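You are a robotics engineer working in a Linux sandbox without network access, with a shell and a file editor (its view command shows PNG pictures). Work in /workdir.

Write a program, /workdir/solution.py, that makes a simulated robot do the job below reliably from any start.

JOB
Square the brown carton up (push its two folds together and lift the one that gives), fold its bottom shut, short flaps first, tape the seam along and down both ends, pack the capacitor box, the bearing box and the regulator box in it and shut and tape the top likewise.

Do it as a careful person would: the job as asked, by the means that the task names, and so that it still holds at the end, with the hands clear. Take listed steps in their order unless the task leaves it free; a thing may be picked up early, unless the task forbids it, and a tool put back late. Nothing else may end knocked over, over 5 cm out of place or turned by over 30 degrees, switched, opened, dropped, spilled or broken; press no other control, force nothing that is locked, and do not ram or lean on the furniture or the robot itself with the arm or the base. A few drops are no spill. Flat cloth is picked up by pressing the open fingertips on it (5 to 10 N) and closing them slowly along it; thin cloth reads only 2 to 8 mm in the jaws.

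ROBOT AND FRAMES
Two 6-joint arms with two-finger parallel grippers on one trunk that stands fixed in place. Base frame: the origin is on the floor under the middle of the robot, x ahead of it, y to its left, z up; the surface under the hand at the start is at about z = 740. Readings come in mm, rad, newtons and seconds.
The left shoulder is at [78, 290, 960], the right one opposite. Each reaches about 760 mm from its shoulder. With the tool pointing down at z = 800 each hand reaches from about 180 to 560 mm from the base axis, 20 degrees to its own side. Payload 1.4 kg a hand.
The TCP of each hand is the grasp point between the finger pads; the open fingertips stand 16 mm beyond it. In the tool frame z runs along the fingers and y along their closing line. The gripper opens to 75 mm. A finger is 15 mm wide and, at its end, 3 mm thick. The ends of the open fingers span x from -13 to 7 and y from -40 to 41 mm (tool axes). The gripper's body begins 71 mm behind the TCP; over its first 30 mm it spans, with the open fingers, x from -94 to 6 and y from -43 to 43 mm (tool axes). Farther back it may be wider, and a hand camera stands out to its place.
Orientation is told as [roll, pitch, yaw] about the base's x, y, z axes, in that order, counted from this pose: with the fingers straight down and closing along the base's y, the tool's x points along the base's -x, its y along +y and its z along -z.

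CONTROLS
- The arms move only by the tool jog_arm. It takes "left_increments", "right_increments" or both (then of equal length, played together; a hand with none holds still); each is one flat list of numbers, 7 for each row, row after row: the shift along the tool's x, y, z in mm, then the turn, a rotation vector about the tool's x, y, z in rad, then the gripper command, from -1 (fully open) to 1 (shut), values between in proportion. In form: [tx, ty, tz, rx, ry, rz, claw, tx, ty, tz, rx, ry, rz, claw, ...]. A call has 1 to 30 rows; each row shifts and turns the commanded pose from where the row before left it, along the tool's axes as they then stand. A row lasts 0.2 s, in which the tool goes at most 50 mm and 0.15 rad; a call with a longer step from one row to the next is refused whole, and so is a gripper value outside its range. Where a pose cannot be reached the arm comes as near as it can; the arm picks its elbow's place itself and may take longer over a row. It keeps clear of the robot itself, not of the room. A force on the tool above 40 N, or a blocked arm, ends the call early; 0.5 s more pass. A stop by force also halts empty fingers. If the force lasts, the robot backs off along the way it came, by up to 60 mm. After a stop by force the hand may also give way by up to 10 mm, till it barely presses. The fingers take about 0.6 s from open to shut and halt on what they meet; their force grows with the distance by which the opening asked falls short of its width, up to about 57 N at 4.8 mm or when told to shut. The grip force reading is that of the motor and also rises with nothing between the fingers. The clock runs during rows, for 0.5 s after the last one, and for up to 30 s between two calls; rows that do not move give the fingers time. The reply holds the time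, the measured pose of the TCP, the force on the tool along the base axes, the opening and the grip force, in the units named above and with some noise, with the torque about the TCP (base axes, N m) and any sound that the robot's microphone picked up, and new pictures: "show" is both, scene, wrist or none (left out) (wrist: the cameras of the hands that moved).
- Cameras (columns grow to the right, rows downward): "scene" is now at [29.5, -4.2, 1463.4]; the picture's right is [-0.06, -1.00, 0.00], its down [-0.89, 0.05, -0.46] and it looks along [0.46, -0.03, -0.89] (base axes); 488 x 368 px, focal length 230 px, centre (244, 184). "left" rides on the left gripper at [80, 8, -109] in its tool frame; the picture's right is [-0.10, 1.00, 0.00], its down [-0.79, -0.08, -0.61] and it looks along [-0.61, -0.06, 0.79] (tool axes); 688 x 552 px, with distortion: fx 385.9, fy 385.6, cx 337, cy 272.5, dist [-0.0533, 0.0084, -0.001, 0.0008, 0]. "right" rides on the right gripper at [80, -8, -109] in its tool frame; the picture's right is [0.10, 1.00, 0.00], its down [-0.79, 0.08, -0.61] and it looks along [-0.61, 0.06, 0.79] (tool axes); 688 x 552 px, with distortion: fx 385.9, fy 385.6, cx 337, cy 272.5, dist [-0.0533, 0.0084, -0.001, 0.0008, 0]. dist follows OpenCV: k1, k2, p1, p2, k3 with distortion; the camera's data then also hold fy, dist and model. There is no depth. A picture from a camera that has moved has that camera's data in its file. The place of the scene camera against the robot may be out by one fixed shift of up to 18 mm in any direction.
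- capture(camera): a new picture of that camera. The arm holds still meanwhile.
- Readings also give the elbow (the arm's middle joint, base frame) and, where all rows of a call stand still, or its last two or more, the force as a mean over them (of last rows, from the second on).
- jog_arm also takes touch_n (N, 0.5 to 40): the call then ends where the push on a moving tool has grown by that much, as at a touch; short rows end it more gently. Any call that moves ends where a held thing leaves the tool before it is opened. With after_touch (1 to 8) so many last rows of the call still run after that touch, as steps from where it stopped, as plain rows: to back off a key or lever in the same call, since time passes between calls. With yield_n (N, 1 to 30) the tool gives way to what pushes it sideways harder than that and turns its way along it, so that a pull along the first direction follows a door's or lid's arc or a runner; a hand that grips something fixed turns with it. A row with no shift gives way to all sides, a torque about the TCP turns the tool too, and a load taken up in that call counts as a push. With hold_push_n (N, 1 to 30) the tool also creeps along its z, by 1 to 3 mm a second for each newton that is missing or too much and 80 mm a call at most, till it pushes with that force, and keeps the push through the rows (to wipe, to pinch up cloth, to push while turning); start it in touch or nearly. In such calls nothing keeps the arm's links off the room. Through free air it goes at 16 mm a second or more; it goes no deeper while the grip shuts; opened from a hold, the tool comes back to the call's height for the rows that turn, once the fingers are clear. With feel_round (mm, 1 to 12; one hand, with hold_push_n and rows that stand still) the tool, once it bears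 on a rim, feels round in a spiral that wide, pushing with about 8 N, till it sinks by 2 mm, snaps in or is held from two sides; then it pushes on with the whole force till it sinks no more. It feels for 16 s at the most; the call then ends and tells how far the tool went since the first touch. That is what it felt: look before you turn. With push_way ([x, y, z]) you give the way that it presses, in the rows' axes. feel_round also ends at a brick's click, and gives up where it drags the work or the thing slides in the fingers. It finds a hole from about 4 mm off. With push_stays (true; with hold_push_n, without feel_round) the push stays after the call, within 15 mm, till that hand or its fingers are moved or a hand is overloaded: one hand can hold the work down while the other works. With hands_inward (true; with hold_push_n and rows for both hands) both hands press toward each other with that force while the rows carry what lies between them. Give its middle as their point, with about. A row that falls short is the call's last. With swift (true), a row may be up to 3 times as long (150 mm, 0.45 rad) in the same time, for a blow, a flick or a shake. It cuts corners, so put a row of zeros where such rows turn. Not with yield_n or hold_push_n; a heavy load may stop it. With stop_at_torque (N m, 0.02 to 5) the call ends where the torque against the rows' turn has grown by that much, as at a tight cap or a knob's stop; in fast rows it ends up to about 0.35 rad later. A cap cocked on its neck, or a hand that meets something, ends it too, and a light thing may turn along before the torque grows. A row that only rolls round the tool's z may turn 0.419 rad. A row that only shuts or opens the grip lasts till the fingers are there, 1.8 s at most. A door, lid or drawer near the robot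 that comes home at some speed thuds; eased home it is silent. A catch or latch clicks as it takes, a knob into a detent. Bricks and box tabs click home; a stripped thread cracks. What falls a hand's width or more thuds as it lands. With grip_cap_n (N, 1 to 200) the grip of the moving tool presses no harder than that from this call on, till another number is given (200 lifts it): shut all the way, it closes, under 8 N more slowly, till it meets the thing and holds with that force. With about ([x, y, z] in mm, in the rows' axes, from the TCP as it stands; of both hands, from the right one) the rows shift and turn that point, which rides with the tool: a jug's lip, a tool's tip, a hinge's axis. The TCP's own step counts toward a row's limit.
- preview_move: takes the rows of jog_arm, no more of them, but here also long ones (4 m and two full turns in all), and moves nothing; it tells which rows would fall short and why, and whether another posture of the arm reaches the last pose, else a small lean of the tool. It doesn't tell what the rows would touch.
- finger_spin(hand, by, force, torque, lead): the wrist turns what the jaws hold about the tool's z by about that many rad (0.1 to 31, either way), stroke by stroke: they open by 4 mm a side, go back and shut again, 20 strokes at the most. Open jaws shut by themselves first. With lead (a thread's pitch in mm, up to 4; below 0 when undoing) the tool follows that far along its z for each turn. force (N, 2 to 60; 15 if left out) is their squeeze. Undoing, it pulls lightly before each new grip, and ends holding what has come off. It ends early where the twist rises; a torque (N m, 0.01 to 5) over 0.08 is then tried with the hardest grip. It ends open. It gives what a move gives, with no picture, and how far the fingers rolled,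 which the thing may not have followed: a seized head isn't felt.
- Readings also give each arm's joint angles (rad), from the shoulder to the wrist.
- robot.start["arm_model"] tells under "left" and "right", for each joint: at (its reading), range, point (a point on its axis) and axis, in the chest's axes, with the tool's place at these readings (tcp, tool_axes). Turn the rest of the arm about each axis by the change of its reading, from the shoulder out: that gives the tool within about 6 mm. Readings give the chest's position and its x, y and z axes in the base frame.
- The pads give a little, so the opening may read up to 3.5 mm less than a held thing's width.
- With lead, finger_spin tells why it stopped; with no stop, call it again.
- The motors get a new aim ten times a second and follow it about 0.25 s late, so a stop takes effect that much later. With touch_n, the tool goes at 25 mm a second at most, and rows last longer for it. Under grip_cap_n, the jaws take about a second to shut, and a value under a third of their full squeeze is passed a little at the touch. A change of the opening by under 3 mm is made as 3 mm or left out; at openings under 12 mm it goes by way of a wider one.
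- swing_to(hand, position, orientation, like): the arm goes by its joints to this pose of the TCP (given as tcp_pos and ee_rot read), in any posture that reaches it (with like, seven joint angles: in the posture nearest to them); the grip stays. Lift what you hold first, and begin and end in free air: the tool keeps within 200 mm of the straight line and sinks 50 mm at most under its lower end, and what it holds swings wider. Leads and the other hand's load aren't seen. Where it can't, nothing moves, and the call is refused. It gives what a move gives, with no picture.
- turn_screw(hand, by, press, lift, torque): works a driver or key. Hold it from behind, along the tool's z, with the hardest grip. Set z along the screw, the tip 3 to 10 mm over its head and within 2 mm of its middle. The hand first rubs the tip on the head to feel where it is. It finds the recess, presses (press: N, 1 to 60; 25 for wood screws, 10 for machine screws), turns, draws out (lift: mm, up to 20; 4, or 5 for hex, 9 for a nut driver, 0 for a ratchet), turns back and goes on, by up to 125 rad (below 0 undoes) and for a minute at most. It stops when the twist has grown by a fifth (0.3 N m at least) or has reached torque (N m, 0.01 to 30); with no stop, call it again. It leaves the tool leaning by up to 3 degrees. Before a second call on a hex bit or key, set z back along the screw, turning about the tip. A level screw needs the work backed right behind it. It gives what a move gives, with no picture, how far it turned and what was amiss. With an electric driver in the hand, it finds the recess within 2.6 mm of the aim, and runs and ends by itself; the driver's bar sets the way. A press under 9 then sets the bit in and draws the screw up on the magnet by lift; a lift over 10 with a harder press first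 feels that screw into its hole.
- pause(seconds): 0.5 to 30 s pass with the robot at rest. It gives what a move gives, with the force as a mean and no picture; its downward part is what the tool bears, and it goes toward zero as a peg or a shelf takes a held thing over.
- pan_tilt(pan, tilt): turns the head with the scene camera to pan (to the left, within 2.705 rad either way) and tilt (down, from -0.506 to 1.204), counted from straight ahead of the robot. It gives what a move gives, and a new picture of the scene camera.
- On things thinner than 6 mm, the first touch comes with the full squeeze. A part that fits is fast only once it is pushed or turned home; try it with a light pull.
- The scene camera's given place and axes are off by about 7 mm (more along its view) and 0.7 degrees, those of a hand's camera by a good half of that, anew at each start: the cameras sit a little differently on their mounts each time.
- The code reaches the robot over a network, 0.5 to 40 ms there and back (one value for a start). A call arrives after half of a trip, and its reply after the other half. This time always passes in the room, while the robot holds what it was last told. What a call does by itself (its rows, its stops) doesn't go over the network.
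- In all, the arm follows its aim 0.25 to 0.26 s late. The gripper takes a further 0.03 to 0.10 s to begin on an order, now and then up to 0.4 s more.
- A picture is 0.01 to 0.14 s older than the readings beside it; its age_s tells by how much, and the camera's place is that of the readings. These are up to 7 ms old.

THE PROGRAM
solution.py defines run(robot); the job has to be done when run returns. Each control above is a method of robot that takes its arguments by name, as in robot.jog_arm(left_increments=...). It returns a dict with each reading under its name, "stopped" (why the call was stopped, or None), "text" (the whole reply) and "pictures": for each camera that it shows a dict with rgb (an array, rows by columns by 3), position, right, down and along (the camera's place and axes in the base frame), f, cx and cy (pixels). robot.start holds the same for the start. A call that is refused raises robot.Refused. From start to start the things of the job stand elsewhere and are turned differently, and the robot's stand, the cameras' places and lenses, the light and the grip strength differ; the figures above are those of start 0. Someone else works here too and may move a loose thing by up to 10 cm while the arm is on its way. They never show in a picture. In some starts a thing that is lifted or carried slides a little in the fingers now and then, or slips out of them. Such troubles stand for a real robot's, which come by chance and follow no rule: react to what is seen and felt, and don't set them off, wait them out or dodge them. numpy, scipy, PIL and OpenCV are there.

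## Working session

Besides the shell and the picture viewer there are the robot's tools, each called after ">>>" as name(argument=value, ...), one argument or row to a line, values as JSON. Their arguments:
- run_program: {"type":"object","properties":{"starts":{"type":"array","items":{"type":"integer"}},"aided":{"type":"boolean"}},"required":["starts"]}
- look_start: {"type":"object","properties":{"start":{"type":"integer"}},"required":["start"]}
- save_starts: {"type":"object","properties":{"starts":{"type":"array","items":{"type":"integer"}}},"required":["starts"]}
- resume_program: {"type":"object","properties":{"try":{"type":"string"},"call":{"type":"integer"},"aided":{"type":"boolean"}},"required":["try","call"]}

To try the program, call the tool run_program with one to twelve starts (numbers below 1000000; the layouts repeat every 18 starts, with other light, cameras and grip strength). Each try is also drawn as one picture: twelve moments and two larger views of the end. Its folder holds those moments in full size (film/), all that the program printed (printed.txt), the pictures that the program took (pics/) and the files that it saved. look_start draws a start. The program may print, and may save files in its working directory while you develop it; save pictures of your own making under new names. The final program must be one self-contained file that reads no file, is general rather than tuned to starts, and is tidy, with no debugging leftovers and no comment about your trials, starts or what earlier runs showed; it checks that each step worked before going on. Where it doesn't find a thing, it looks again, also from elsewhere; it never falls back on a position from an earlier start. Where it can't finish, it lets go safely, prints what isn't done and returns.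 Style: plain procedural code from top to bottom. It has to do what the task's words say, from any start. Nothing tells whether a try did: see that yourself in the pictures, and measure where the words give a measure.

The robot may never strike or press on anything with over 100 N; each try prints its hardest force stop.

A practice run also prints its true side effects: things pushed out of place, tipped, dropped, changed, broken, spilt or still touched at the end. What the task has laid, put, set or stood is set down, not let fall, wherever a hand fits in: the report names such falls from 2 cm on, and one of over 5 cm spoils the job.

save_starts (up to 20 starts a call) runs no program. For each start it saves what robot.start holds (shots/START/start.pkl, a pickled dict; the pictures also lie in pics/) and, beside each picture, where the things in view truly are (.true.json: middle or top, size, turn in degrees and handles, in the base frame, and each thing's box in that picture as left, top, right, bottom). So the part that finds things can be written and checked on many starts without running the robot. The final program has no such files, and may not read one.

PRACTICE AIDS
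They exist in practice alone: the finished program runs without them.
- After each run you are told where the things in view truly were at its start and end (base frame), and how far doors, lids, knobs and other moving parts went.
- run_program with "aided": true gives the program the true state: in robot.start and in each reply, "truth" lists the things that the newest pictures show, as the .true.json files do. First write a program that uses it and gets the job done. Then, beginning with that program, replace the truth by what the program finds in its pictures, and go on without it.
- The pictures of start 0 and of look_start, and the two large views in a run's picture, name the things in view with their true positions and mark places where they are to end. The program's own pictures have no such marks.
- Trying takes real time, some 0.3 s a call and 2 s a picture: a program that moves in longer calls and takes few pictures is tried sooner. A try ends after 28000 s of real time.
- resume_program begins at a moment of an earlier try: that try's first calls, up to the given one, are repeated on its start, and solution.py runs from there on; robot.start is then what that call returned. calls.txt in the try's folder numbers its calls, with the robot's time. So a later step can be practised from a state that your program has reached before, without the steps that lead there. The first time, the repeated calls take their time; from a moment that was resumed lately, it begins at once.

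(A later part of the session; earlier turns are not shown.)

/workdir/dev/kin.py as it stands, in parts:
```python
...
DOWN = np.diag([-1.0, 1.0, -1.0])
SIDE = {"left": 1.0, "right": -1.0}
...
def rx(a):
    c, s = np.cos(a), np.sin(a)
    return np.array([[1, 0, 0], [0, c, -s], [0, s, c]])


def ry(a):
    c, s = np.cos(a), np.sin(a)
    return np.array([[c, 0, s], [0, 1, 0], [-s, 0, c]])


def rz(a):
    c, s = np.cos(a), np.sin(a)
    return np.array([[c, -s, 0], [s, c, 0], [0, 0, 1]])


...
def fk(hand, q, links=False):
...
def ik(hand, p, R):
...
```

View /workdir/pics/m0.png

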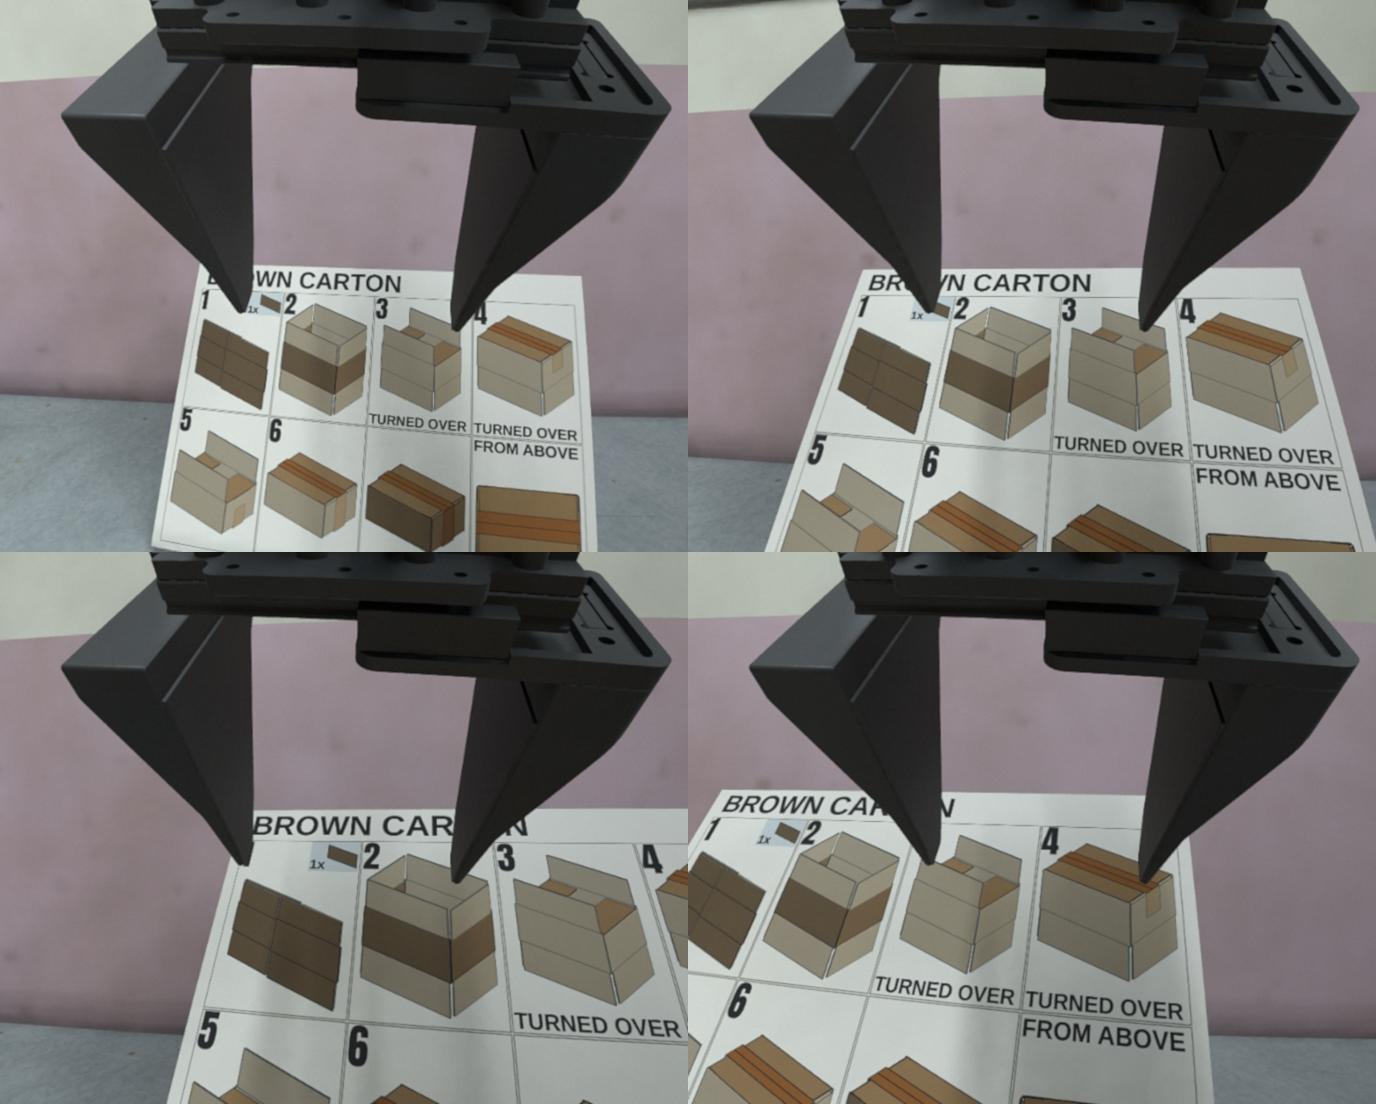

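View /workdir/pics/m1.png

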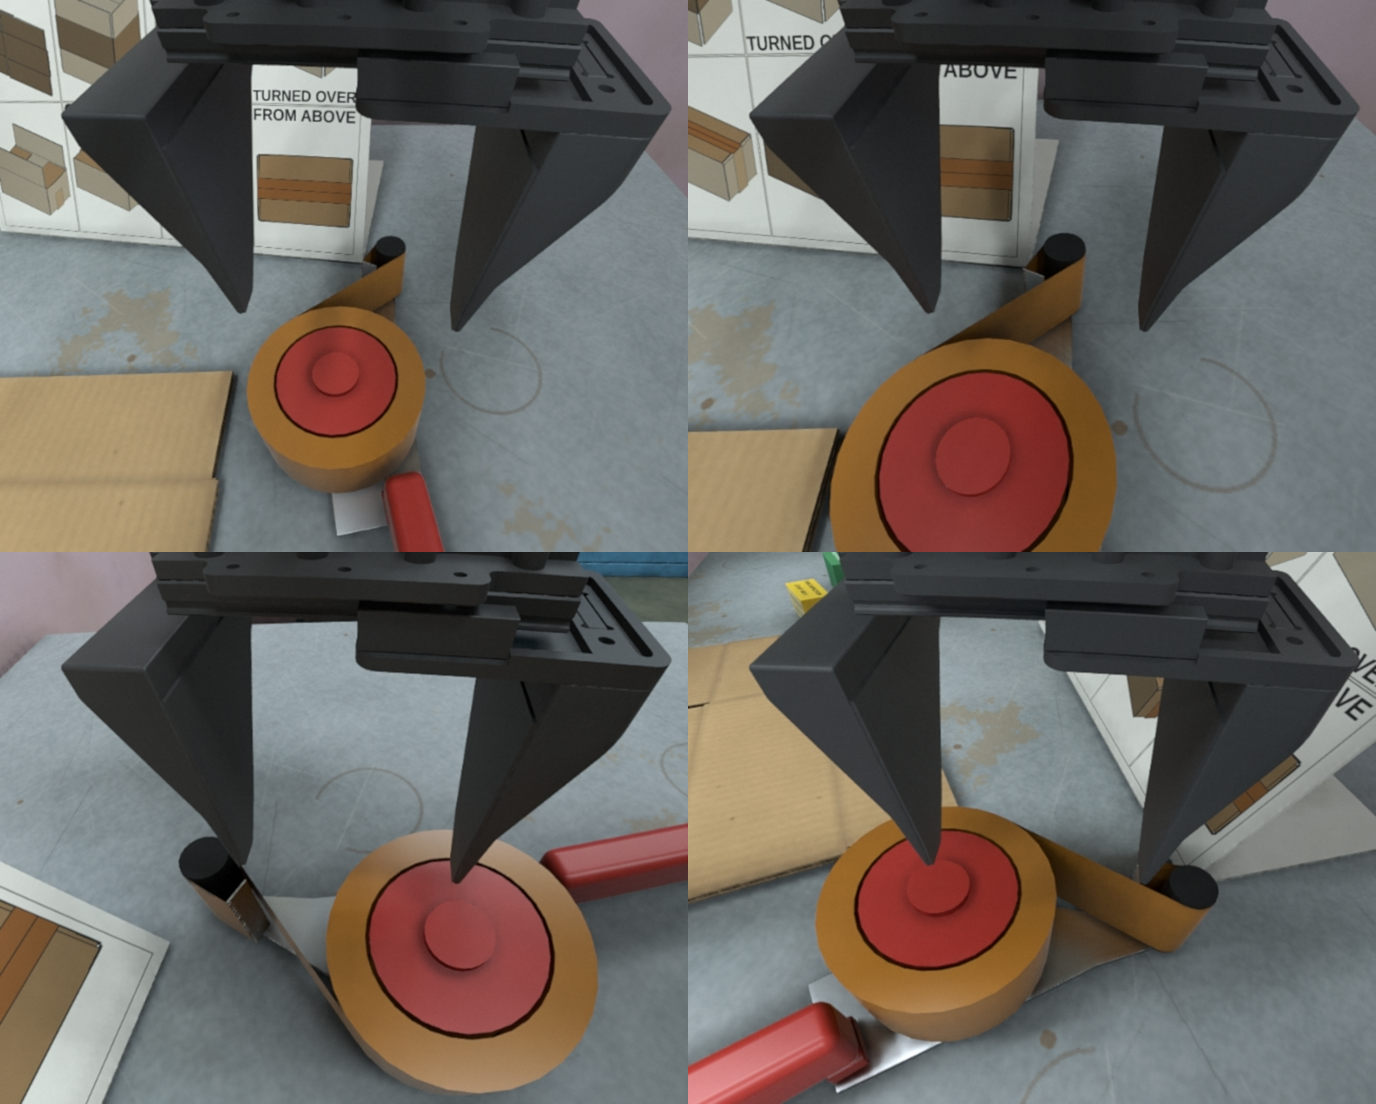

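View /workdir/runs/003_start0/film.png

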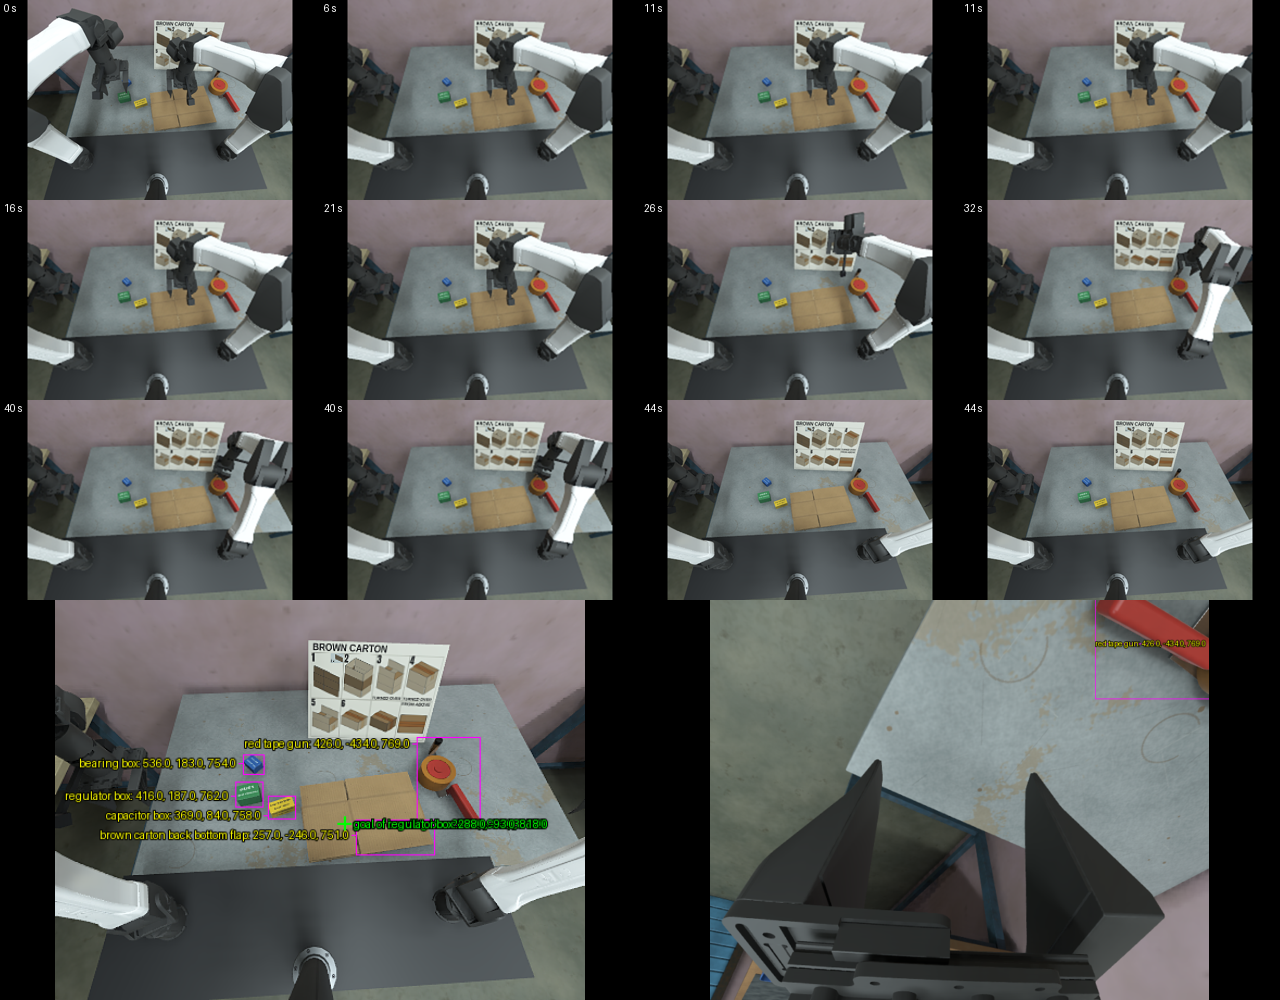

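```bash
cd /workdir/dev; cat > lib.py <<'E'

import pickle, time, os, cv2
np.set_printoptions(precision=2, suppress=True, linewidth=200)
D = np.radians
TABLE = 740.0
X, Y, Z = np.eye(3)
S = {"aim": {}, "claw": {"left": -1.0, "right": -1.0}, "n": 0, "truth": {}}
ROBOT = []


def V(*a):
    return np.array(a, float)


def unit(v):
    return np.asarray(v, float) / np.linalg.norm(v)


def rotvec(R):
    return Rotation.from_matrix(R).as_rotvec()


def turn(v):
    return Rotation.from_rotvec(v).as_matrix()


def axes(z, x):
    z = unit(z)
    x = unit(np.asarray(x, float) - z * (z @ x))
    return np.column_stack([x, np.cross(z, x), z])


def pose(h):
    e = S["r"][h + "_ee_rot"]
    return np.array(S["r"][h + "_tcp_pos"], float), rz(e[2]) @ ry(e[1]) @ rx(e[0]) @ DOWN


def force(h):
    return np.array(S["r"][h + "_ft_force"])


def joints(h):
    return np.delete(S["r"][h + "_joint angles"], 2)


def call(name, **kw):
    r = getattr(ROBOT[0], name)(**kw)
    S["n"] += 1
    S["r"] = {**S["r"], **{k: v for k, v in r.items() if k != "pictures"}}
    if r.get("pictures"):
        S["truth"] = {t["name"].replace("brown carton ", ""): t for t in r.get("truth", [])} | (S["truth"] if name == "capture" and S.get("lastname") == "capture" else {})
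        for c, p in r["pictures"].items():
            cv2.imwrite(f"c{S['n']:04d}_{c}.png", p["rgb"][:, :, ::-1])
    S["lastname"] = name
    with open("states.pkl", "ab") as f:
        pickle.dump((S["n"], name, S, {c: {k: v for k, v in p.items() if k != 'rgb'} for c, p in (r.get("pictures") or {}).items()}), f)
    return r


def begin(robot, run=None, n=None):
    ROBOT[:] = [robot]
    if run:
        with open(f"/workdir/runs/{run}/states.pkl", "rb") as f:
            while True:
                k, _, s, _ = pickle.load(f)
                if k == n:
                    S.update(s)
                    return
    S["r"] = {k: v for k, v in robot.start.items() if k not in ("pictures", "arm_model")}
    S["truth"] = {t["name"].replace("brown carton ", ""): t for t in robot.start.get("truth", [])}
    for h in SIDE:
        S["aim"][h] = pose(h)


def move(left=None, right=None, step=40.0, spin=0.13, claw=None, **kw):
    paths = {h: (w if isinstance(w, list) else [w]) for h, w in (("left", left), ("right", right)) if w is not None}
    for h in paths:
        if claw is not None:
            S["claw"][h] = claw
    rows = {h: [] for h in paths}
    ends = {h: [] for h in paths}
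    at = {h: S["aim"][h] for h in paths}
    for i in range(max(len(w) for w in paths.values())):
        to = {h: w[min(i, len(w) - 1)] for h, w in paths.items()}
        n = max(1, *(int(np.ceil(max(np.linalg.norm(to[h][0] - at[h][0]) / step, np.linalg.norm(rotvec(at[h][1].T @ to[h][1])) / spin))) for h in paths))
        for h in paths:
            p, R = at[h]
            dp, dr = (to[h][0] - p) / n, rotvec(R.T @ to[h][1]) / n
            for _ in range(n):
                rows[h].append([*(R.T @ dp), *dr, S["claw"][h]])
                p, R = p + dp, R @ turn(dr)
                ends[h].append((p, R))
            at[h] = (p, R)
    for h in paths:
        m = min(ends[h], key=lambda e: ik(h, *e)[1])
        if ik(h, *m)[1] < 0.01:
            print("  !! reach", h, m[0], ik(h, *m))
    total = len(next(iter(rows.values())))
    for i in range(0, total, 30):
        r = call("jog_arm", **{h + "_increments": [float(x) for row in rows[h][i:i + 30] for x in row] for h in paths}, **kw)
        for h in paths:
            S["aim"][h] = pose(h) if r["stopped"] else ends[h][i:i + 30][-1]
        extra = [l for l in r["text"].split("\n") if not l.startswith(("time", "left", "right", "chest", "head", "pictures"))]
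        if extra:
            print("  ##", S["n"], extra)
        if r["stopped"]:
            return r["stopped"]


def grip(h, claw, **kw):
    move(**{h: S["aim"][h]}, claw=claw, **kw)
    return S["r"][h + "_finger_gap"]


def tell(*hands, tag=""):
    for h in hands:
        p, R = pose(h)
        print(S["n"], tag, h[0], p, "lag", p - S["aim"][h][0], np.degrees(rotvec(R @ S["aim"][h][1].T)).round(1), "F", force(h), "gap", S["r"][h + "_finger_gap"])


def snap(*cams):
    out = [call("capture", camera=c)["pictures"][c] for c in cams or ("scene",)]
    return out[0]


def angles(tag=""):
    T = S["truth"]
    c = T.get("inside")
    print(S["n"], tag, "t", S["r"]["time"], " ".join("".join(w[0] for w in k.split()) + f"={t['now']:.0f}" for k, t in T.items() if "now" in t), c and (c["top"], c["yaw"]))


PARK = {h: (V(230, 520 * s, 980), rz(s * D(50)) @ DOWN) for h, s in SIDE.items()}
E
cat > mk <<'E'
#!/bin/bash
cd /workdir/dev; cat kin.py lib.py "$@" > ../solution.py; python3 -m py_compile ../solution.py
E
chmod +x mk
cat > sheet.py <<'E'
import sys,glob,os,cv2,numpy as np
# usage: sheet.py RUN pattern [cols] [scale] ; scene pictures are cropped
run=sorted(glob.glob(f'/workdir/runs/{sys.argv[1]}*'))[-1]
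pats=sys.argv[2].split(',')
fs=[]
for p in pats:
    if p.isdigit(): fs+=sorted(glob.glob(f'{run}/c{int(p):04d}_*.*g'))
    elif '-' in p and p.replace('-','').isdigit():
        a,b=map(int,p.split('-')); fs+=[f for f in sorted(glob.glob(f'{run}/c[0-9]*_*.*g')) if a<=int(os.path.basename(f)[1:5])<=b]
    else: fs+=sorted(glob.glob(f'{run}/{p}'))
cols=int(sys.argv[3]) if len(sys.argv)>3 else 3
w=int(sys.argv[4]) if len(sys.argv)>4 else 460
h=w*4//5
rows=-(-len(fs)//cols)
W=np.zeros((rows*h,cols*w,3),np.uint8)
for i,f in enumerate(fs):
    im=cv2.imread(f)
    if im.shape[1]==488:
        if not os.environ.get('FULL'): im=im[40:280,120:420]
    elif im.shape[1]==688: im=im[::-1,::-1]
    im=cv2.resize(im,(w,h),interpolation=cv2.INTER_CUBIC if im.shape[1]<w else cv2.INTER_AREA)
    cv2.putText(im,os.path.basename(f)[:-4],(4,14),0,.5,(0,255,255),1)
    W[i//cols*h:i//cols*h+h,i%cols*w:i%cols*w+w]=im
cv2.imwrite('/workdir/pics/s.png',W)
E
cat > e2.py <<'E'
def run(robot):
    begin(robot)
    print(os.getcwd(), os.path.exists('/workdir/dev/lib.py'))
    r=call('preview_move', left_increments=[0,0,10,0,0,0,-1]); print({k:v for k,v in r.items() if k!='truth'})
    r=call('preview_move', left_increments=[-600,0,10,0,0,0,-1]); print({k:v for k,v in r.items() if k!='truth'})
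    move(PARK['left'], PARK['right'])
    snap(); T=S['truth']; g=T['red tape gun']; print(g)
    nose=V(*g['centre'])+rz(D(g['yaw']))@V(125,-30,0)
    for yaw,pit,d in ((0,35,60),(-90,-20,70),(-130,-10,70),(80,-20,70)):
        R=rz(D(yaw))@ry(D(pit))@DOWN
        p=nose-R@V(-.61,0,.79)*d; p[2]=max(p[2],830)
        move(right=[(p+V(0,0,40),R),(p,R)]); snap('right')
    move(right=(p+V(0,0,80),R))
    c=V(*T['brown carton']['centre']); u=rz(D(T['brown carton']['yaw']))@X; v=np.cross(Z,u)
    L=c-110*u; H=c+110*u; Rf=c+260*u
    RL=axes(-Z*np.cos(D(20))+u*np.sin(D(20)),-v)
    RR=axes(-Z*np.cos(D(30))-u*np.sin(D(30)),-v)
    tip=V(0,0,16)
    def P(p,R,z): 
        p=p.copy(); p[2]=z
        return p-R@tip,R
    move(P(L-22*u,RL,850),P(Rf+22*u,RR,850),claw=1)
    move(P(L-22*u,RL,765),P(Rf+22*u,RR,765),step=20)
    tell('left','right')
    for z in (750,745,740,735,730,725):
        move(P(L-22*u,RL,z),P(Rf+22*u,RR,z),step=5); tell('left','right',tag=z)
    snap('left','right','scene')
    move(P(L-22*u,RL,738),P(Rf+22*u,RR,738),step=5)
    for d in (0,10,20,30):
        move(P(L+d/2*u,RL,738),P(Rf-d*u,RR,738),step=5); tell('left','right',tag=d); snap(); angles()
    for a in (10,20,35,50,65,80,90,100):
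        q=H+u*120*np.cos(D(a))
        move(right=P(q,RR,740+120*np.sin(D(a))),step=8); tell('left','right',tag=a); snap(); angles()
    snap('left','right')
    move(right=P(q+80*u,RR,880),step=8); snap(); angles()
    call('pause',seconds=10); snap(); angles()
    print(S['truth'])
E
./mk e2.py
```

```text
(no output)
```

>>> run_program(
  starts=[17],
  aided=true,
)

```text
start 17: the program ran to its end; ended at 49 s after 55 calls; force stops 0; side effects: none; picture: runs/004_start17/film.png
truly, at the start (base frame, mm): brown carton middle [290.0, -25.0, 742.0], turned -90.0 degrees; capacitor box middle [392.0, 158.0, 758.0], turned -68.0 degrees; brown carton inside top [245.0, -25.0, 818.0], turned -90.0 degrees; bearing box middle [414.0, 297.0, 754.0], turned 44.0 degrees; regulator box middle [501.0, 176.0, 762.0], turned 169.0 degrees; brown carton left wall middle [290.0, 10.0, 748.0], turned to 2.0 degrees (shut 90.0, open 0.0); brown carton front bottom flap middle [201.0, -25.0, 742.0], turned to 0.0 degrees (shut 90.0, open 0.0); brown carton left bottom flap middle [205.0, 10.0, 748.0], turned to 0.0 degrees (shut 90.0, open 0.0); brown carton back wall middle [290.0, -175.0, 751.0], turned to 178.0 degrees (shut 90.0, open 0.0); brown carton back bottom flap middle [201.0, -175.0, 751.0], turned to 0.0 degrees (shut 90.0, open 0.0); brown carton left top flap middle [375.0, 10.0, 748.0], turned to 0.0 degrees (shut 90.0, open 0.0); brown carton front top flap middle [379.0, -25.0, 742.0], turned to 0.0 degrees (shut 90.0, open 0.0); brown carton back top flap middle [379.0, -175.0, 751.0], turned to 0.0 degrees (shut 90.0, open 0.0); carton leaflet middle [669.0, -100.0, 873.0], turned -90.0 degrees; red tape gun middle [304.0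, -466.0, 769.0], turned 10.0 degrees
truly, at the end (base frame, mm): capacitor box middle [392.0, 158.0, 758.0], turned -68.0 degrees; brown carton inside top [245.0, -25.0, 818.0], turned -90.0 degrees; bearing box middle [414.0, 297.0, 754.0], turned 44.0 degrees; regulator box middle [501.0, 176.0, 762.0], turned 169.0 degrees; red tape gun middle [304.0, -466.0, 769.0], turned 10.0 degrees
truly, parts that move: brown carton left wall turns from 90 (shut) to 0 (open) degrees: 2 at the start, 2 to 2 on the way, 2 at the end; brown carton front bottom flap turns from 90 (shut) to 0 (open) degrees: 0 at the start, 0 to 0 on the way, 0 at the end; brown carton left bottom flap turns from 90 (shut) to 0 (open) degrees: 0 at the start, 0 to 0 on the way, 0 at the end; brown carton back wall turns from 90 (shut) to 0 (open) degrees: 178 at the start, 178 to 178 on the way, 178 at the end; brown carton back bottom flap turns from 90 (shut) to 0 (open) degrees: 0 at the start, 0 to 0 on the way, 0 at the end; brown carton left top flap turns from 90 (shut) to 0 (open) degrees: 0 at the start, 0 to 0 on the way, 0 at the end; brown carton front top flap turns from 90 (shut) to 0 (open) degrees: 0 at the start, 0 to 0 on the way, 0 at the end; brown carton back top flap turns from 90 (shut) to 0 (open) degrees: 0 at the start, 0 to 0 on the way, 0 at the end
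1.7] F [-1.6  1.9 -1.5] gap 0.0
37  t 28.3 btf=0 bw=178 bbf=0 ([245.0, -25.0, 818.0], -90.0)
38 35 l [233.4 484.7 853.5] lag [-56.6  409.23 100.46] [17.5  7.8 45. ] F [-1.   1.8  1.2] gap 0.0
38 35 r [ 354.6 -524.7  976.2] lag [  64.6  -283.4   153.51] [  -9.9   12.4 -151.7] F [-1.4  1.  -0.2] gap 0.0
39  t 29.7 btf=0 bw=178 bbf=0 ([245.0, -25.0, 818.0], -90.0)
40 50 l [233.4 484.7 853.5] lag [-56.6  409.23 100.46] [17.5  7.8 45. ] F [0.1 1.  0.5] gap 0.0
40 50 r [ 367.5 -545.7  995.5] lag [  77.5  -325.57  149.72] [  -9.9   12.6 -151.5] F [-1.7  2.  -0.6] gap 0.0
41  t 31.0 btf=0 ([245.0, -25.0, 818.0], -90.0)
42 65 l [233.4 484.7 853.5] lag [-56.6  409.23 100.46] [17.5  7.8 45. ] F [0.8 0.5 0.8] gap 0.0
42 65 r [ 382.7 -571.3 1008. ] lag [  92.7  -377.59  145.39] [  -9.9   12.4 -151.7] F [-1.5  2.6 -0.9] gap 0.0
43  t 32.3  ([245.0, -25.0, 818.0], -90.0)
44 80 l [233.4 484.7 853.5] lag [-56.6  409.23 100.46] [17.5  7.8 45. ] F [-0.3  1.5  0.2] gap 0.0
44 80 r [ 397.4 -597.8 1012.4] lag [ 107.4  -433.96  140.37] [  -9.9   12.4 -151.7] F [-4.4  3.7 -2.6] gap 0.0
45  t 33.7  ([245.0, -25.0, 818.0], -90.0)
46 90 l [233.4 484.7 853.5] lag [-56.6  409.23 100.46] [17.5  7.8 45. ] F [-0.1  0.6  0.9] gap 0.0
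46 90 r [ 406.9 -616.3 1010.3] lag [ 116.9  -473.3   136.44] [  -9.9   12.3 -151.5] F [-2.7  2.3 -1.4] gap 0.0
47  t 34.8  ([245.0, -25.0, 818.0], -90.0)
48 100 l [233.4 484.7 853.5] lag [-56.6  409.23 100.46] [17.5  7.8 45. ] F [ 0.   1.  -0.1] gap 0.0
48 100 r [ 416.3 -634.2 1004.4] lag [ 126.3  -512.04  132.37] [  -9.8   12.2 -151.7] F [-2.4  3.2 -1.8] gap 0.0
49  t 36.0  ([245.0, -25.0, 818.0], -90.0)
53  t 38.8  ([245.0, -25.0, 818.0], -90.0)
55  t 49.3  ([245.0, -25.0, 818.0], -90.0)
{'capacitor box': {'name': 'capacitor box', 'centre': [392.0, 158.0, 758.0], 'size': [75.0, 36.0, 36.0], 'yaw': -68.0, 'tilt': 0, 'foot_top_z': [740.0, 776.0]}, 'inside': {'name': 'brown carton inside', 'top': [245.0, -25.0, 818.0], 'size': [208.0, 138.0], 'yaw': -90.0}, 'bearing box': {'name': 'bearing box', 'centre': [414.0, 297.0, 754.0], 'size': [50.0, 40.0, 28.0], 'yaw': 44.0, 'tilt': 0, 'foot_top_z': [740.0, 768.0]}, 'regulator box': {'name': 'regulator box', 'centre': [501.0, 176.0, 762.0], 'size': [70.0, 50.0, 45.0], 'yaw': 169.0, 'tilt': 0, 'foot_top_z': [740.0, 785.0]}, 'red tape gun': {'name': 'red tape gun', 'centre': [304.0, -466.0, 769.0], 'size': [307.0, 125.0, 58.0], 'yaw': 10.0, 'tilt': 0, 'foot_top_z': [740.0, 798.0], 'handles': [[215.0, -499.0, 769.0]]}}
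```

```bash
cd /workdir/runs/004_start17; head -c 3000 printed.txt; ls | head -20; head -20 calls.txt
```

```text
/workdir/runs/004_start17 True
{'stopped': None, 'text': 'every row is in reach', 'every row is in reach': '', 'pictures': {}}
{'stopped': None, 'text': 'left hand would fall short: row 1 (row 1: joint 4 at its end (1 is at the shoulder); short by 467.0 mm and 0.0 rad; no clear posture reaches the last pose from here)', 'left hand would fall short': 'row 1 (row 1: joint 4 at its end (1 is at the shoulder); short by 467.0 mm and 0.0 rad; no clear posture reaches the last pose from here)', 'pictures': {}}
{'name': 'red tape gun', 'centre': [304.0, -466.0, 769.0], 'size': [307.0, 125.0, 58.0], 'yaw': 10.0, 'tilt': 0, 'foot_top_z': [740.0, 798.0], 'handles': [[215.0, -499.0, 769.0]]}
  !! reach right [ 429.52 -473.84  870.  ] (array([-0.33,  1.42,  0.24,  2.06,  1.76, -0.28]), np.float64(-0.5290170342482174))
  !! reach right [ 429.72 -469.62  832.86] (array([-0.34,  1.47,  0.24,  1.96,  1.74, -0.18]), np.float64(-0.42949115176153563))
  !! reach right [ 442.75 -485.45  850.95] (array([-0.48,  0.75,  1.29,  1.36,  1.5 , -3.14]), np.float64(-1.0803768981134985))
15  l [216.7 501.6 891.3] lag [-73.3  389.13 111.26] [17.7  7.5 45.3] F [0.7 0.  0.7] gap 0.0
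15  r [ 314.3 -457.7  948.7] lag [  24.3  -142.7   169.84] [ -10.3   13.  -151.3] F [ 2.3 -0.9  1.3] gap 0.0
16 750 l [212.8 504.7 877.4] lag [-77.2  392.23 112.36] [17.7  7.6 45.2] F [ 0.2 -0.2  1.1] gap 0.0
16 750 r [ 311.6 -455.   933.7] lag [  21.6  -140.    169.84] [ -10.5   13.1 -151.2] F [ 1.9 -0.8  1.3] gap 0.0
17 745 l [211.9 506.2 873. ] lag [-78.1  393.73 112.96] [17.7  7.6 45.2] F [ 0.7 -0.5  0.7] gap 0.0
17 745 r [ 311.7 -455.3  930. ] lag [  21.7  -140.3   171.14] [ -10.3   12.9 -151.3] F [ 0.7 -0.6  1.4] gap 0.0
18 740 l [210.9 507.6 868.9] lag [-79.1  395.13 113.86] [17.6  7.6 45.3] F [ 0.3 -0.7  1. ] gap 0.0
18 740 r [ 310.5 -454.5  925. ] lag [  20.5  -139.5   171.14] [ -10.3   12.9 -151.3] F [ 0.5 -1.5  1.9] gap 0.0
19 735 l [209.7 508.4 863.4] lag [-80.3  395.93 113.36] [17.6  7.6 45.3] F [ 1.2 -0.3  1.5] gap 0.0
19 735 r [ 309.9 -453.8  919.8] lag [  19.9  -138.8   170.94] [ -10.2   12.8 -151.4] F [ 1.  -0.7  1.7] gap 0.0
20 730 l [208.3 509.2 858.9] lag [-81.7  396.73 113.86] [17.6  7.6 45.3] F [ 0.5 -0.7  1.4] gap 0.0
20 730 r [ 309.  -453.1  915.4] lag [  19.   -138.1   171.54] [ -10.2   12.8 -151.4] F [ 0.9 -1.2  0.4] gap 0.0
21 725 l [207.3 510.3 853.7] lag [-82.7  397.83 113.66] [17.6  7.6 45.2] F [ 0.2 -0.2  0.4] gap 0.0
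21 725 r [ 307.7 -452.5  910.9] lag [  17.7  -137.5   172.04] [ -10.2   12.8 -151.4] F [1.3 0.2 1. ] gap 0.0
26 0 l [222.5 493.7 856.7] lag [-67.5  403.23 103.66] [17.3  8.1 45. ] F [-0.2  1.8  0.4] gap 0.0
26 0 r [ 316.9 -468.9  915.9] lag [  26.9  -175.9   164.04] [ -10.5   13.3 -151.6] F [-1.2  2.  -1.1] gap 0.0
27  t 23.0 bw=178 btf=0 bbf=0 ([245.0, -25.0, 818.0], -90.0)
28 10 l [226.5 490.6 855.7] lag [-63.5  405.13 102.66] [17.3  8.  45. ] F [0.5 0.6 0.5] gap 0.0
28 10 r [ 321.7 -477.7  914.3] lag [  31.7  -194.7   162.44] [ -10.5   13.3 -151.6] F [-1c0004_scene.png
c0006_right.png
c0008_right.png
c0010_right.png
c0012_right.png
c0022_left.png
c0023_right.png
c0024_scene.png
c0027_scene.png
c0029_scene.png
c0031_scene.png
c0033_scene.png
c0035_scene.png
c0037_scene.png
c0039_scene.png
c0041_scene.png
c0043_scene.png
c0045_scene.png
c0047_scene.png
c0049_scene.png
1 0.1 s preview_move
2 0.1 s preview_move
3 3.0 s jog_arm
4 3.0 s capture
5 4.5 s jog_arm
6 4.5 s capture
7 8.3 s jog_arm
8 8.3 s capture
9 9.8 s jog_arm
10 9.9 s capture
11 10.6 s jog_arm
12 10.6 s capture
13 11.6 s jog_arm
14 12.8 s jog_arm
15 14.3 s jog_arm
16 15.7 s jog_arm
17 16.6 s jog_arm
18 17.5 s jog_arm
19 18.4 s jog_arm
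20 19.3 s jog_arm
```

```bash
cd /workdir/dev; python3 sheet.py 004 6-12 2 600; python3 - <<'E'
import pickle
f=open('/workdir/runs/004_start17/states.pkl','rb')
std=('tcp_pos','ee_rot','ft_','finger_','joint angles','elbow','chest','head','time','joints allow')
for i in range(15):
    n,name,S,_=pickle.load(f)
    print(n,[l for l in S['r']['text'].split('\n') if not any(s in l.split(':')[0] for s in std)])
E
```

```text
1 ['every row is in reach']
2 ['left hand would fall short: row 1 (row 1: joint 4 at its end (1 is at the shoulder); short by 467.0 mm and 0.0 rad; no clear posture reaches the last pose from here)']
3 []
4 ['taken']
5 ['right hand out of reach, approached as far as the arm can: row 5 (row 5: joint 4 at its end (1 is at the shoulder); short by 16.0 mm and 0.07 rad)']
6 ['taken']
7 []
8 ['taken']
9 ['right hand out of reach, approached as far as the arm can: row 5 (row 5: joint 6 at its end (1 is at the shoulder); short by 4.0 mm and 0.052 rad)']
10 ['taken']
11 ['right hand out of reach, approached as far as the arm can: row 1 (row 1: joint 6 at its end (1 is at the shoulder); short by 5.0 mm and 0.122 rad)']
12 ['taken']
13 []
14 ['right hand out of reach, approached as far as the arm can: row 1 (row 1: joint 6 at its end (1 is at the shoulder); short by 11.0 mm and 0.07 rad)']
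15 []
```

View /workdir/pics/s.png

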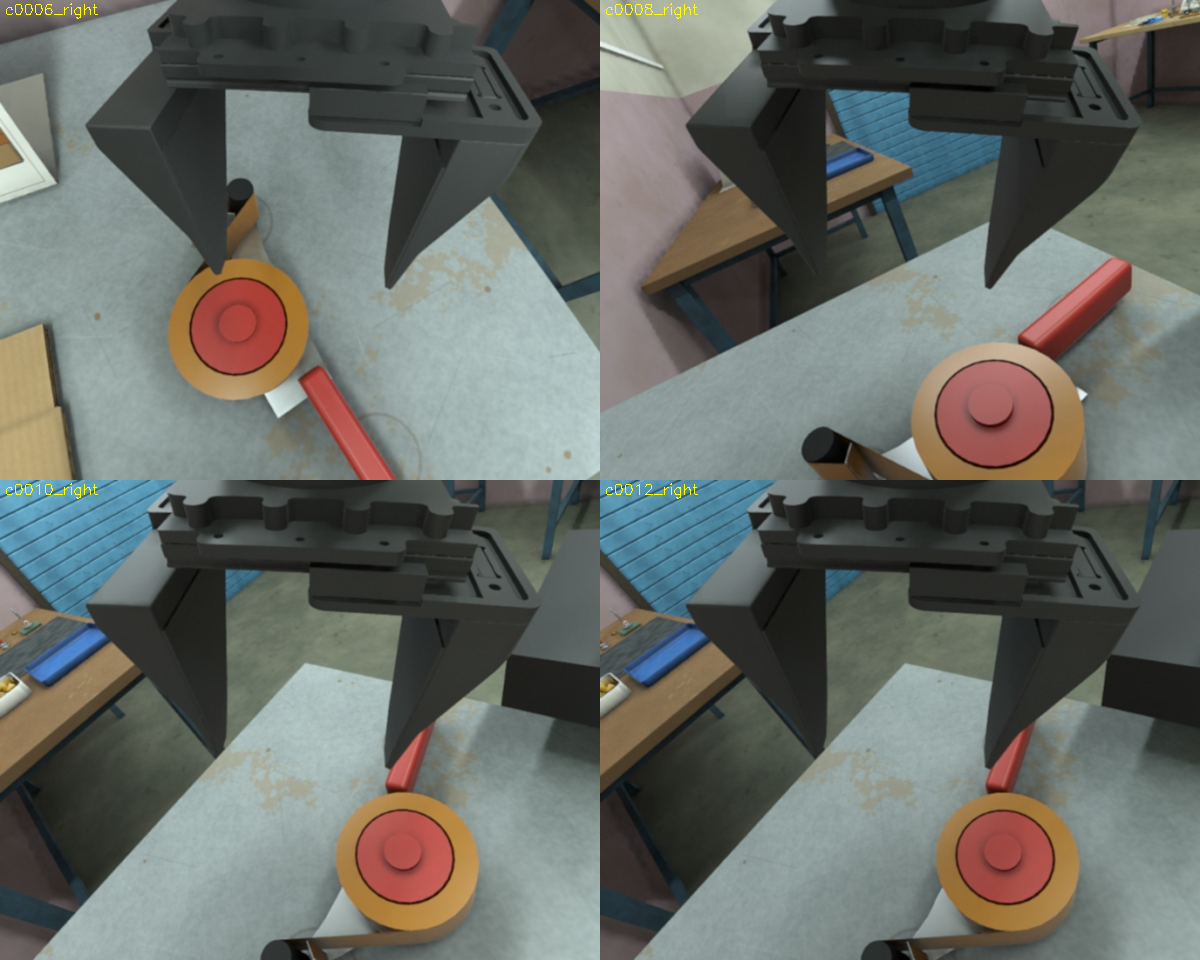

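```bash
cd /workdir/dev; python3 - <<'E'
s=open('lib.py').read()
s=s.replace('''            print("  !! reach", h, m[0], ik(h, *m))''','''            raise RuntimeError(f"reach {h} {m[0]} {ik(h, *m)}")''')
s=s.replace('''        for h in paths:
            S["aim"][h] = pose(h) if r["stopped"] else ends[h][i:i + 30][-1]
        extra = [l for l in r["text"].split("\\n") if not l.startswith(("time", "left", "right", "chest", "head", "pictures"))]
''','''        if "out of reach" in r["text"]:
            r["stopped"] = "reach"
        for h in paths:
            S["aim"][h] = pose(h) if r["stopped"] else ends[h][i:i + 30][-1]
        std = ('tcp_pos', 'ee_rot', '_ft_', 'finger_', 'joint angles', 'elbow', 'chest', 'head', 'time', 'joints allow', 'pictures')
        extra = [l for l in r["text"].split("\\n") if not any(s in l.split(':')[0] for s in std)]
''')
s+='''

def joint_path(h, a, b, n=None):
    qa, (qb, m) = ik(h, *a)[0], ik(h, *b)
    if m < 0.01:
        raise RuntimeError(f"reach {h} {b[0]} {qb} {m}")
    return [fk(h, qa + (qb - qa) * t) for t in np.linspace(0, 1, n + 1)[1:]]


def travel(left=None, right=None, step=40.0, spin=0.13, **kw):
    goal = {h: g for h, g in (("left", left), ("right", right)) if g is not None}
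    n = 1
    for h, g in goal.items():
        w = [S["aim"][h]] + joint_path(h, S["aim"][h], g, 12)
        n = max(n, *(int(12.3 * max(np.linalg.norm(b[0] - a[0]) / step, np.linalg.norm(rotvec(a[1].T @ b[1])) / spin)) + 1 for a, b in zip(w, w[1:])))
    return move(**{h: joint_path(h, S["aim"][h], g, n) for h, g in goal.items()}, step=step, spin=spin, **kw)


TIP = V(0, 0, 16)


def P(p, R, z=None):
    p = np.array(p, float)
    if z is not None:
        p[2] = z
    return p - R @ TIP, R
'''
open('lib.py','w').write(s)
E
cat > e2.py <<'E'
def run(robot):
    begin(robot)
    travel(PARK['left'], PARK['right'])
    snap(); T=S['truth']
    c=V(*T['brown carton']['centre']); u=rz(D(T['brown carton']['yaw']))@X; v=np.cross(Z,u)
    L=c-110*u; H=c+110*u; Rf=c+260*u
    RL=axes(-Z*np.cos(D(20))+u*np.sin(D(20)),-v)
    RR=axes(-Z*np.cos(D(30))-u*np.sin(D(30)),-v)
    travel(P(L-22*u,RL,850),P(Rf+22*u,RR,850),claw=1)
    move(P(L-22*u,RL,765),P(Rf+22*u,RR,765),step=20)
    tell('left','right')
    for z in (750,740,735,730,725):
        move(P(L-22*u,RL,z),P(Rf+22*u,RR,z),step=5); tell('left','right',tag=z)
    snap('left','right','scene')
    move(P(L-22*u,RL,738),P(Rf+22*u,RR,738),step=5)
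    for d in (0,10,20,30):
        move(P(L+d/2*u,RL,738),P(Rf-d*u,RR,738),step=5); tell('left','right',tag=d); snap(); angles()
    for a in (10,20,35,50,65,80,90,100):
        q=H+u*120*np.cos(D(a))
        move(right=P(q,RR,740+120*np.sin(D(a))),step=8); tell('left','right',tag=a); snap(); angles()
    snap('left','right')
    move(right=P(q+80*u,RR,880),step=8); snap(); angles()
    call('pause',seconds=10); snap(); angles()
E
./mk e2.py
```

```text
(no output)
```

>>> run_program(
  starts=[17],
  aided=true,
)

```text
start 17: the program ran to its end; ended at 42 s after 43 calls; force stops 0; side effects: none; picture: runs/005_start17/film.png
truly, at the start (base frame, mm): brown carton middle [290.0, -25.0, 742.0], turned -90.0 degrees; capacitor box middle [392.0, 158.0, 758.0], turned -68.0 degrees; brown carton inside top [245.0, -25.0, 818.0], turned -90.0 degrees; bearing box middle [414.0, 297.0, 754.0], turned 44.0 degrees; regulator box middle [501.0, 176.0, 762.0], turned 169.0 degrees; brown carton left wall middle [290.0, 10.0, 748.0], turned to 2.0 degrees (shut 90.0, open 0.0); brown carton front bottom flap middle [201.0, -25.0, 742.0], turned to 0.0 degrees (shut 90.0, open 0.0); brown carton left bottom flap middle [205.0, 10.0, 748.0], turned to 0.0 degrees (shut 90.0, open 0.0); brown carton back wall middle [290.0, -175.0, 751.0], turned to 178.0 degrees (shut 90.0, open 0.0); brown carton back bottom flap middle [201.0, -175.0, 751.0], turned to 0.0 degrees (shut 90.0, open 0.0); brown carton left top flap middle [375.0, 10.0, 748.0], turned to 0.0 degrees (shut 90.0, open 0.0); brown carton front top flap middle [379.0, -25.0, 742.0], turned to 0.0 degrees (shut 90.0, open 0.0); brown carton back top flap middle [379.0, -175.0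, 751.0], turned to 0.0 degrees (shut 90.0, open 0.0); carton leaflet middle [669.0, -100.0, 873.0], turned -90.0 degrees; red tape gun middle [304.0, -466.0, 769.0], turned 10.0 degrees
truly, at the end (base frame, mm): brown carton middle [289.0, 1.0, 742.0], turned -90.0 degrees; capacitor box middle [392.0, 158.0, 758.0], turned -68.0 degrees; brown carton inside top [244.0, 2.0, 818.0], turned -90.0 degrees; bearing box middle [414.0, 297.0, 754.0], turned 44.0 degrees; regulator box middle [501.0, 176.0, 762.0], turned 169.0 degrees; brown carton left wall middle [289.0, 36.0, 748.0], turned to 2.0 degrees (shut 90.0, open 0.0); brown carton left top flap middle [374.0, 36.0, 748.0], turned to 0.2 degrees (shut 90.0, open 0.0); brown carton left bottom flap middle [204.0, 37.0, 748.0], turned to 0.2 degrees (shut 90.0, open 0.0); brown carton front top flap middle [377.0, 1.0, 742.0], turned to 0.0 degrees (shut 90.0, open 0.0); brown carton front bottom flap middle [200.0, 2.0, 742.0], turned to 0.0 degrees (shut 90.0, open 0.0); brown carton back wall middle [288.0, -149.0, 751.0], turned to 178.0 degrees (shut 90.0, open 0.0); brown carton right top flap middle [373.0, -184.0, 744.0], turned to 0.0 degrees (shut 90.0, open 0.0); brown carton back top flap middle [377.0, -149.0, 751.0], turned to 0.4 degrees (shut 90.0, open 0.0); brown carton right bottom flap middle [203.0, -183.0, 744.0], turned to 0.0 degrees (shut 90.0, open 0.0); brown carton back bottom flap middle [199.0, -148.0, 751.0], turned to 0.4 degrees (shut 90.0, open 0.0); red tape gun middle [304.0, -466.0, 769.0], turned 10.0 degrees
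truly, parts that move: brown carton left wall turns from 90 (shut) to 0 (open) degrees: 2 at the start, 2 to 2 on the way, 2 at the end; brown carton front bottom flap turns from 90 (shut) to 0 (open) degrees: 0 at the start, 0 to 0 on the way, 0 at the end; brown carton left bottom flap turns from 90 (shut) to 0 (open) degrees: 0 at the start, 0 to 0.2 on the way, 0.2 at the end; brown carton back wall turns from 90 (shut) to 0 (open) degrees: 178 at the start, 178 to 178 on the way, 178 at the end; brown carton back bottom flap turns from 90 (shut) to 0 (open) degrees: 0 at the start, 0 to 0.4 on the way, 0.4 at the end; brown carton left top flap turns from 90 (shut) to 0 (open) degrees: 0 at the start, 0 to 0.2 on the way, 0.2 at the end; brown carton front top flap turns from 90 (shut) to 0 (open) degrees: 0 at the start, 0 to 0 on the way, 0 at the end; brown carton back top flap turns from 90 (shut) to 0 (open) degrees: 0 at the start, 0 to 0.4 on the way, 0.4 at the end
78 lbf=0 rbf=-0 btf=0 fbf=0 bbf=0 ([246.0, -17.0, 822.0], -89.0)
24 20 l [291.1  86.9 755.4] lag [ 1.1  11.43  2.36] [ 1.8 -0.1  0.3] F [-1.   5.4  5.7] gap 0.0
24 20 r [ 299.2 -281.6  783.8] lag [  9.2  -25.84 -11.1 ] [-6.2 -2.6  0.9] F [ 0.7 -8.4 -1.6] gap 0.0
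25  t 21.2 lw=2 rw=2 ltf=0 bw=178 lbf=0 rbf=-0 btf=0 fbf=0 bbf=0 ([245.0, -13.0, 827.0], -89.0)
26 35 l [291.1  86.9 755.4] lag [ 1.1  11.43  2.36] [ 1.8 -0.1  0.3] F [-1.   6.   6.7] gap 0.0
26 35 r [ 302.6 -277.2  810.6] lag [ 12.6  -35.9  -12.09] [-8.8 -3.5  1.1] F [  2.3 -11.5   0.3] gap 0.0
27  t 22.5 lw=2 rw=2 ltf=0 lbf=0 bw=178 rbf=-0 btf=0 fbf=0 bbf=0 ([246.0, -7.0, 834.0], -89.0)
28 50 l [290.8  87.5 755.6] lag [ 0.8  12.03  2.56] [ 2.  -0.1  0.2] F [-0.3  7.   8.1] gap 0.0
28 50 r [ 306.8 -271.1  830.6] lag [ 16.8  -50.97 -15.18] [-12.9  -4.7   0.8] F [  1.  -16.9   0.6] gap 0.0
29  t 23.9 lw=2 rw=2 ltf=0 lbf=0 bw=178 rbf=-0 btf=0 fbf=0 bbf=0 ([247.0, -2.0, 839.0], -88.0)
30 65 l [290.9  88.8 755.2] lag [ 0.9  13.33  2.16] [ 2.4 -0.1  0.1] F [0.7 7.2 8.4] gap 0.0
30 65 r [ 307.9 -265.3  844. ] lag [ 17.9  -71.59 -18.61] [-18.5  -5.1   0.4] F [ -0.2 -21.4   2.8] gap 0.0
31  t 25.2 lw=2 rw=2 ltf=0 lbf=0 bw=178 rbf=-0 btf=0 fbf=0 bbf=0 ([247.0, 2.0, 842.0], -88.0)
32 80 l [291.1  93.2 755.3] lag [ 1.1  17.73  2.26] [ 3.4 -0.2 -0.2] F [1.1 8.8 9.9] gap 0.0
32 80 r [ 306.  -256.7  849.9] lag [ 16.   -92.86 -22.13] [-24.4  -5.    0. ] F [  1.1 -25.7   5.9] gap 0.0
33  t 26.5 lw=2 rw=2 ltf=0 bw=178 lbf=0 rbf=-0 btf=0 fbf=-0 bbf=0 ([246.0, 9.0, 844.0], -89.0)
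34 90 l [291.6  98.7 755. ] lag [ 1.6  23.23  1.96] [ 4.8 -0.4 -0.3] F [ 2.1 10.2 11.9] gap 0.0
34 90 r [ 302.2 -249.8  850.3] lag [  12.2  -106.8   -23.56] [-28.   -4.6   0.1] F [  1.  -29.8   6.1] gap 0.0
35  t 27.7 lw=2 rw=2 ltf=0 bw=178 lbf=0 rbf=-0 btf=0 fbf=-0 bbf=0 ([246.0, 16.0, 844.0], -89.0)
  ## 36 ['stops so far: 1', 'stopped in row 3 (right hand): the arm was blocked (hand on something outside); the commanded pose is now the measured one']
36 100 l [291.3 108.  755.6] lag [ 1.3  32.53  2.56] [ 7.  -0.4 -0.7] F [1.7 2.9 6. ] gap 0.0
36 100 r [ 295.7 -261.4  850. ] lag [0. 0. 0.] [0. 0. 0.] F [ 1.2 -0.4  0.6] gap 0.0
37  t 28.8 lw=2 ltf=0 lbf=0 rw=2 fbf=0 bw=178 rbf=0 btf=0 bbf=0 ([244.0, 2.0, 818.0], -90.0)
  ## 40 ['stops so far: 1']
41  t 31.5 lw=2 ltf=0 lbf=0 ftf=0 fbf=0 bw=178 rw=2 btf=0 rbf=0 bbf=0 ([244.0, 2.0, 818.0], -90.0)
43  t 42.0 lw=2 ltf=0 lbf=0 ftf=0 fbf=0 bw=178 rw=2 btf=0 rbf=0 bbf=0 ([244.0, 2.0, 818.0], -90.0)
```

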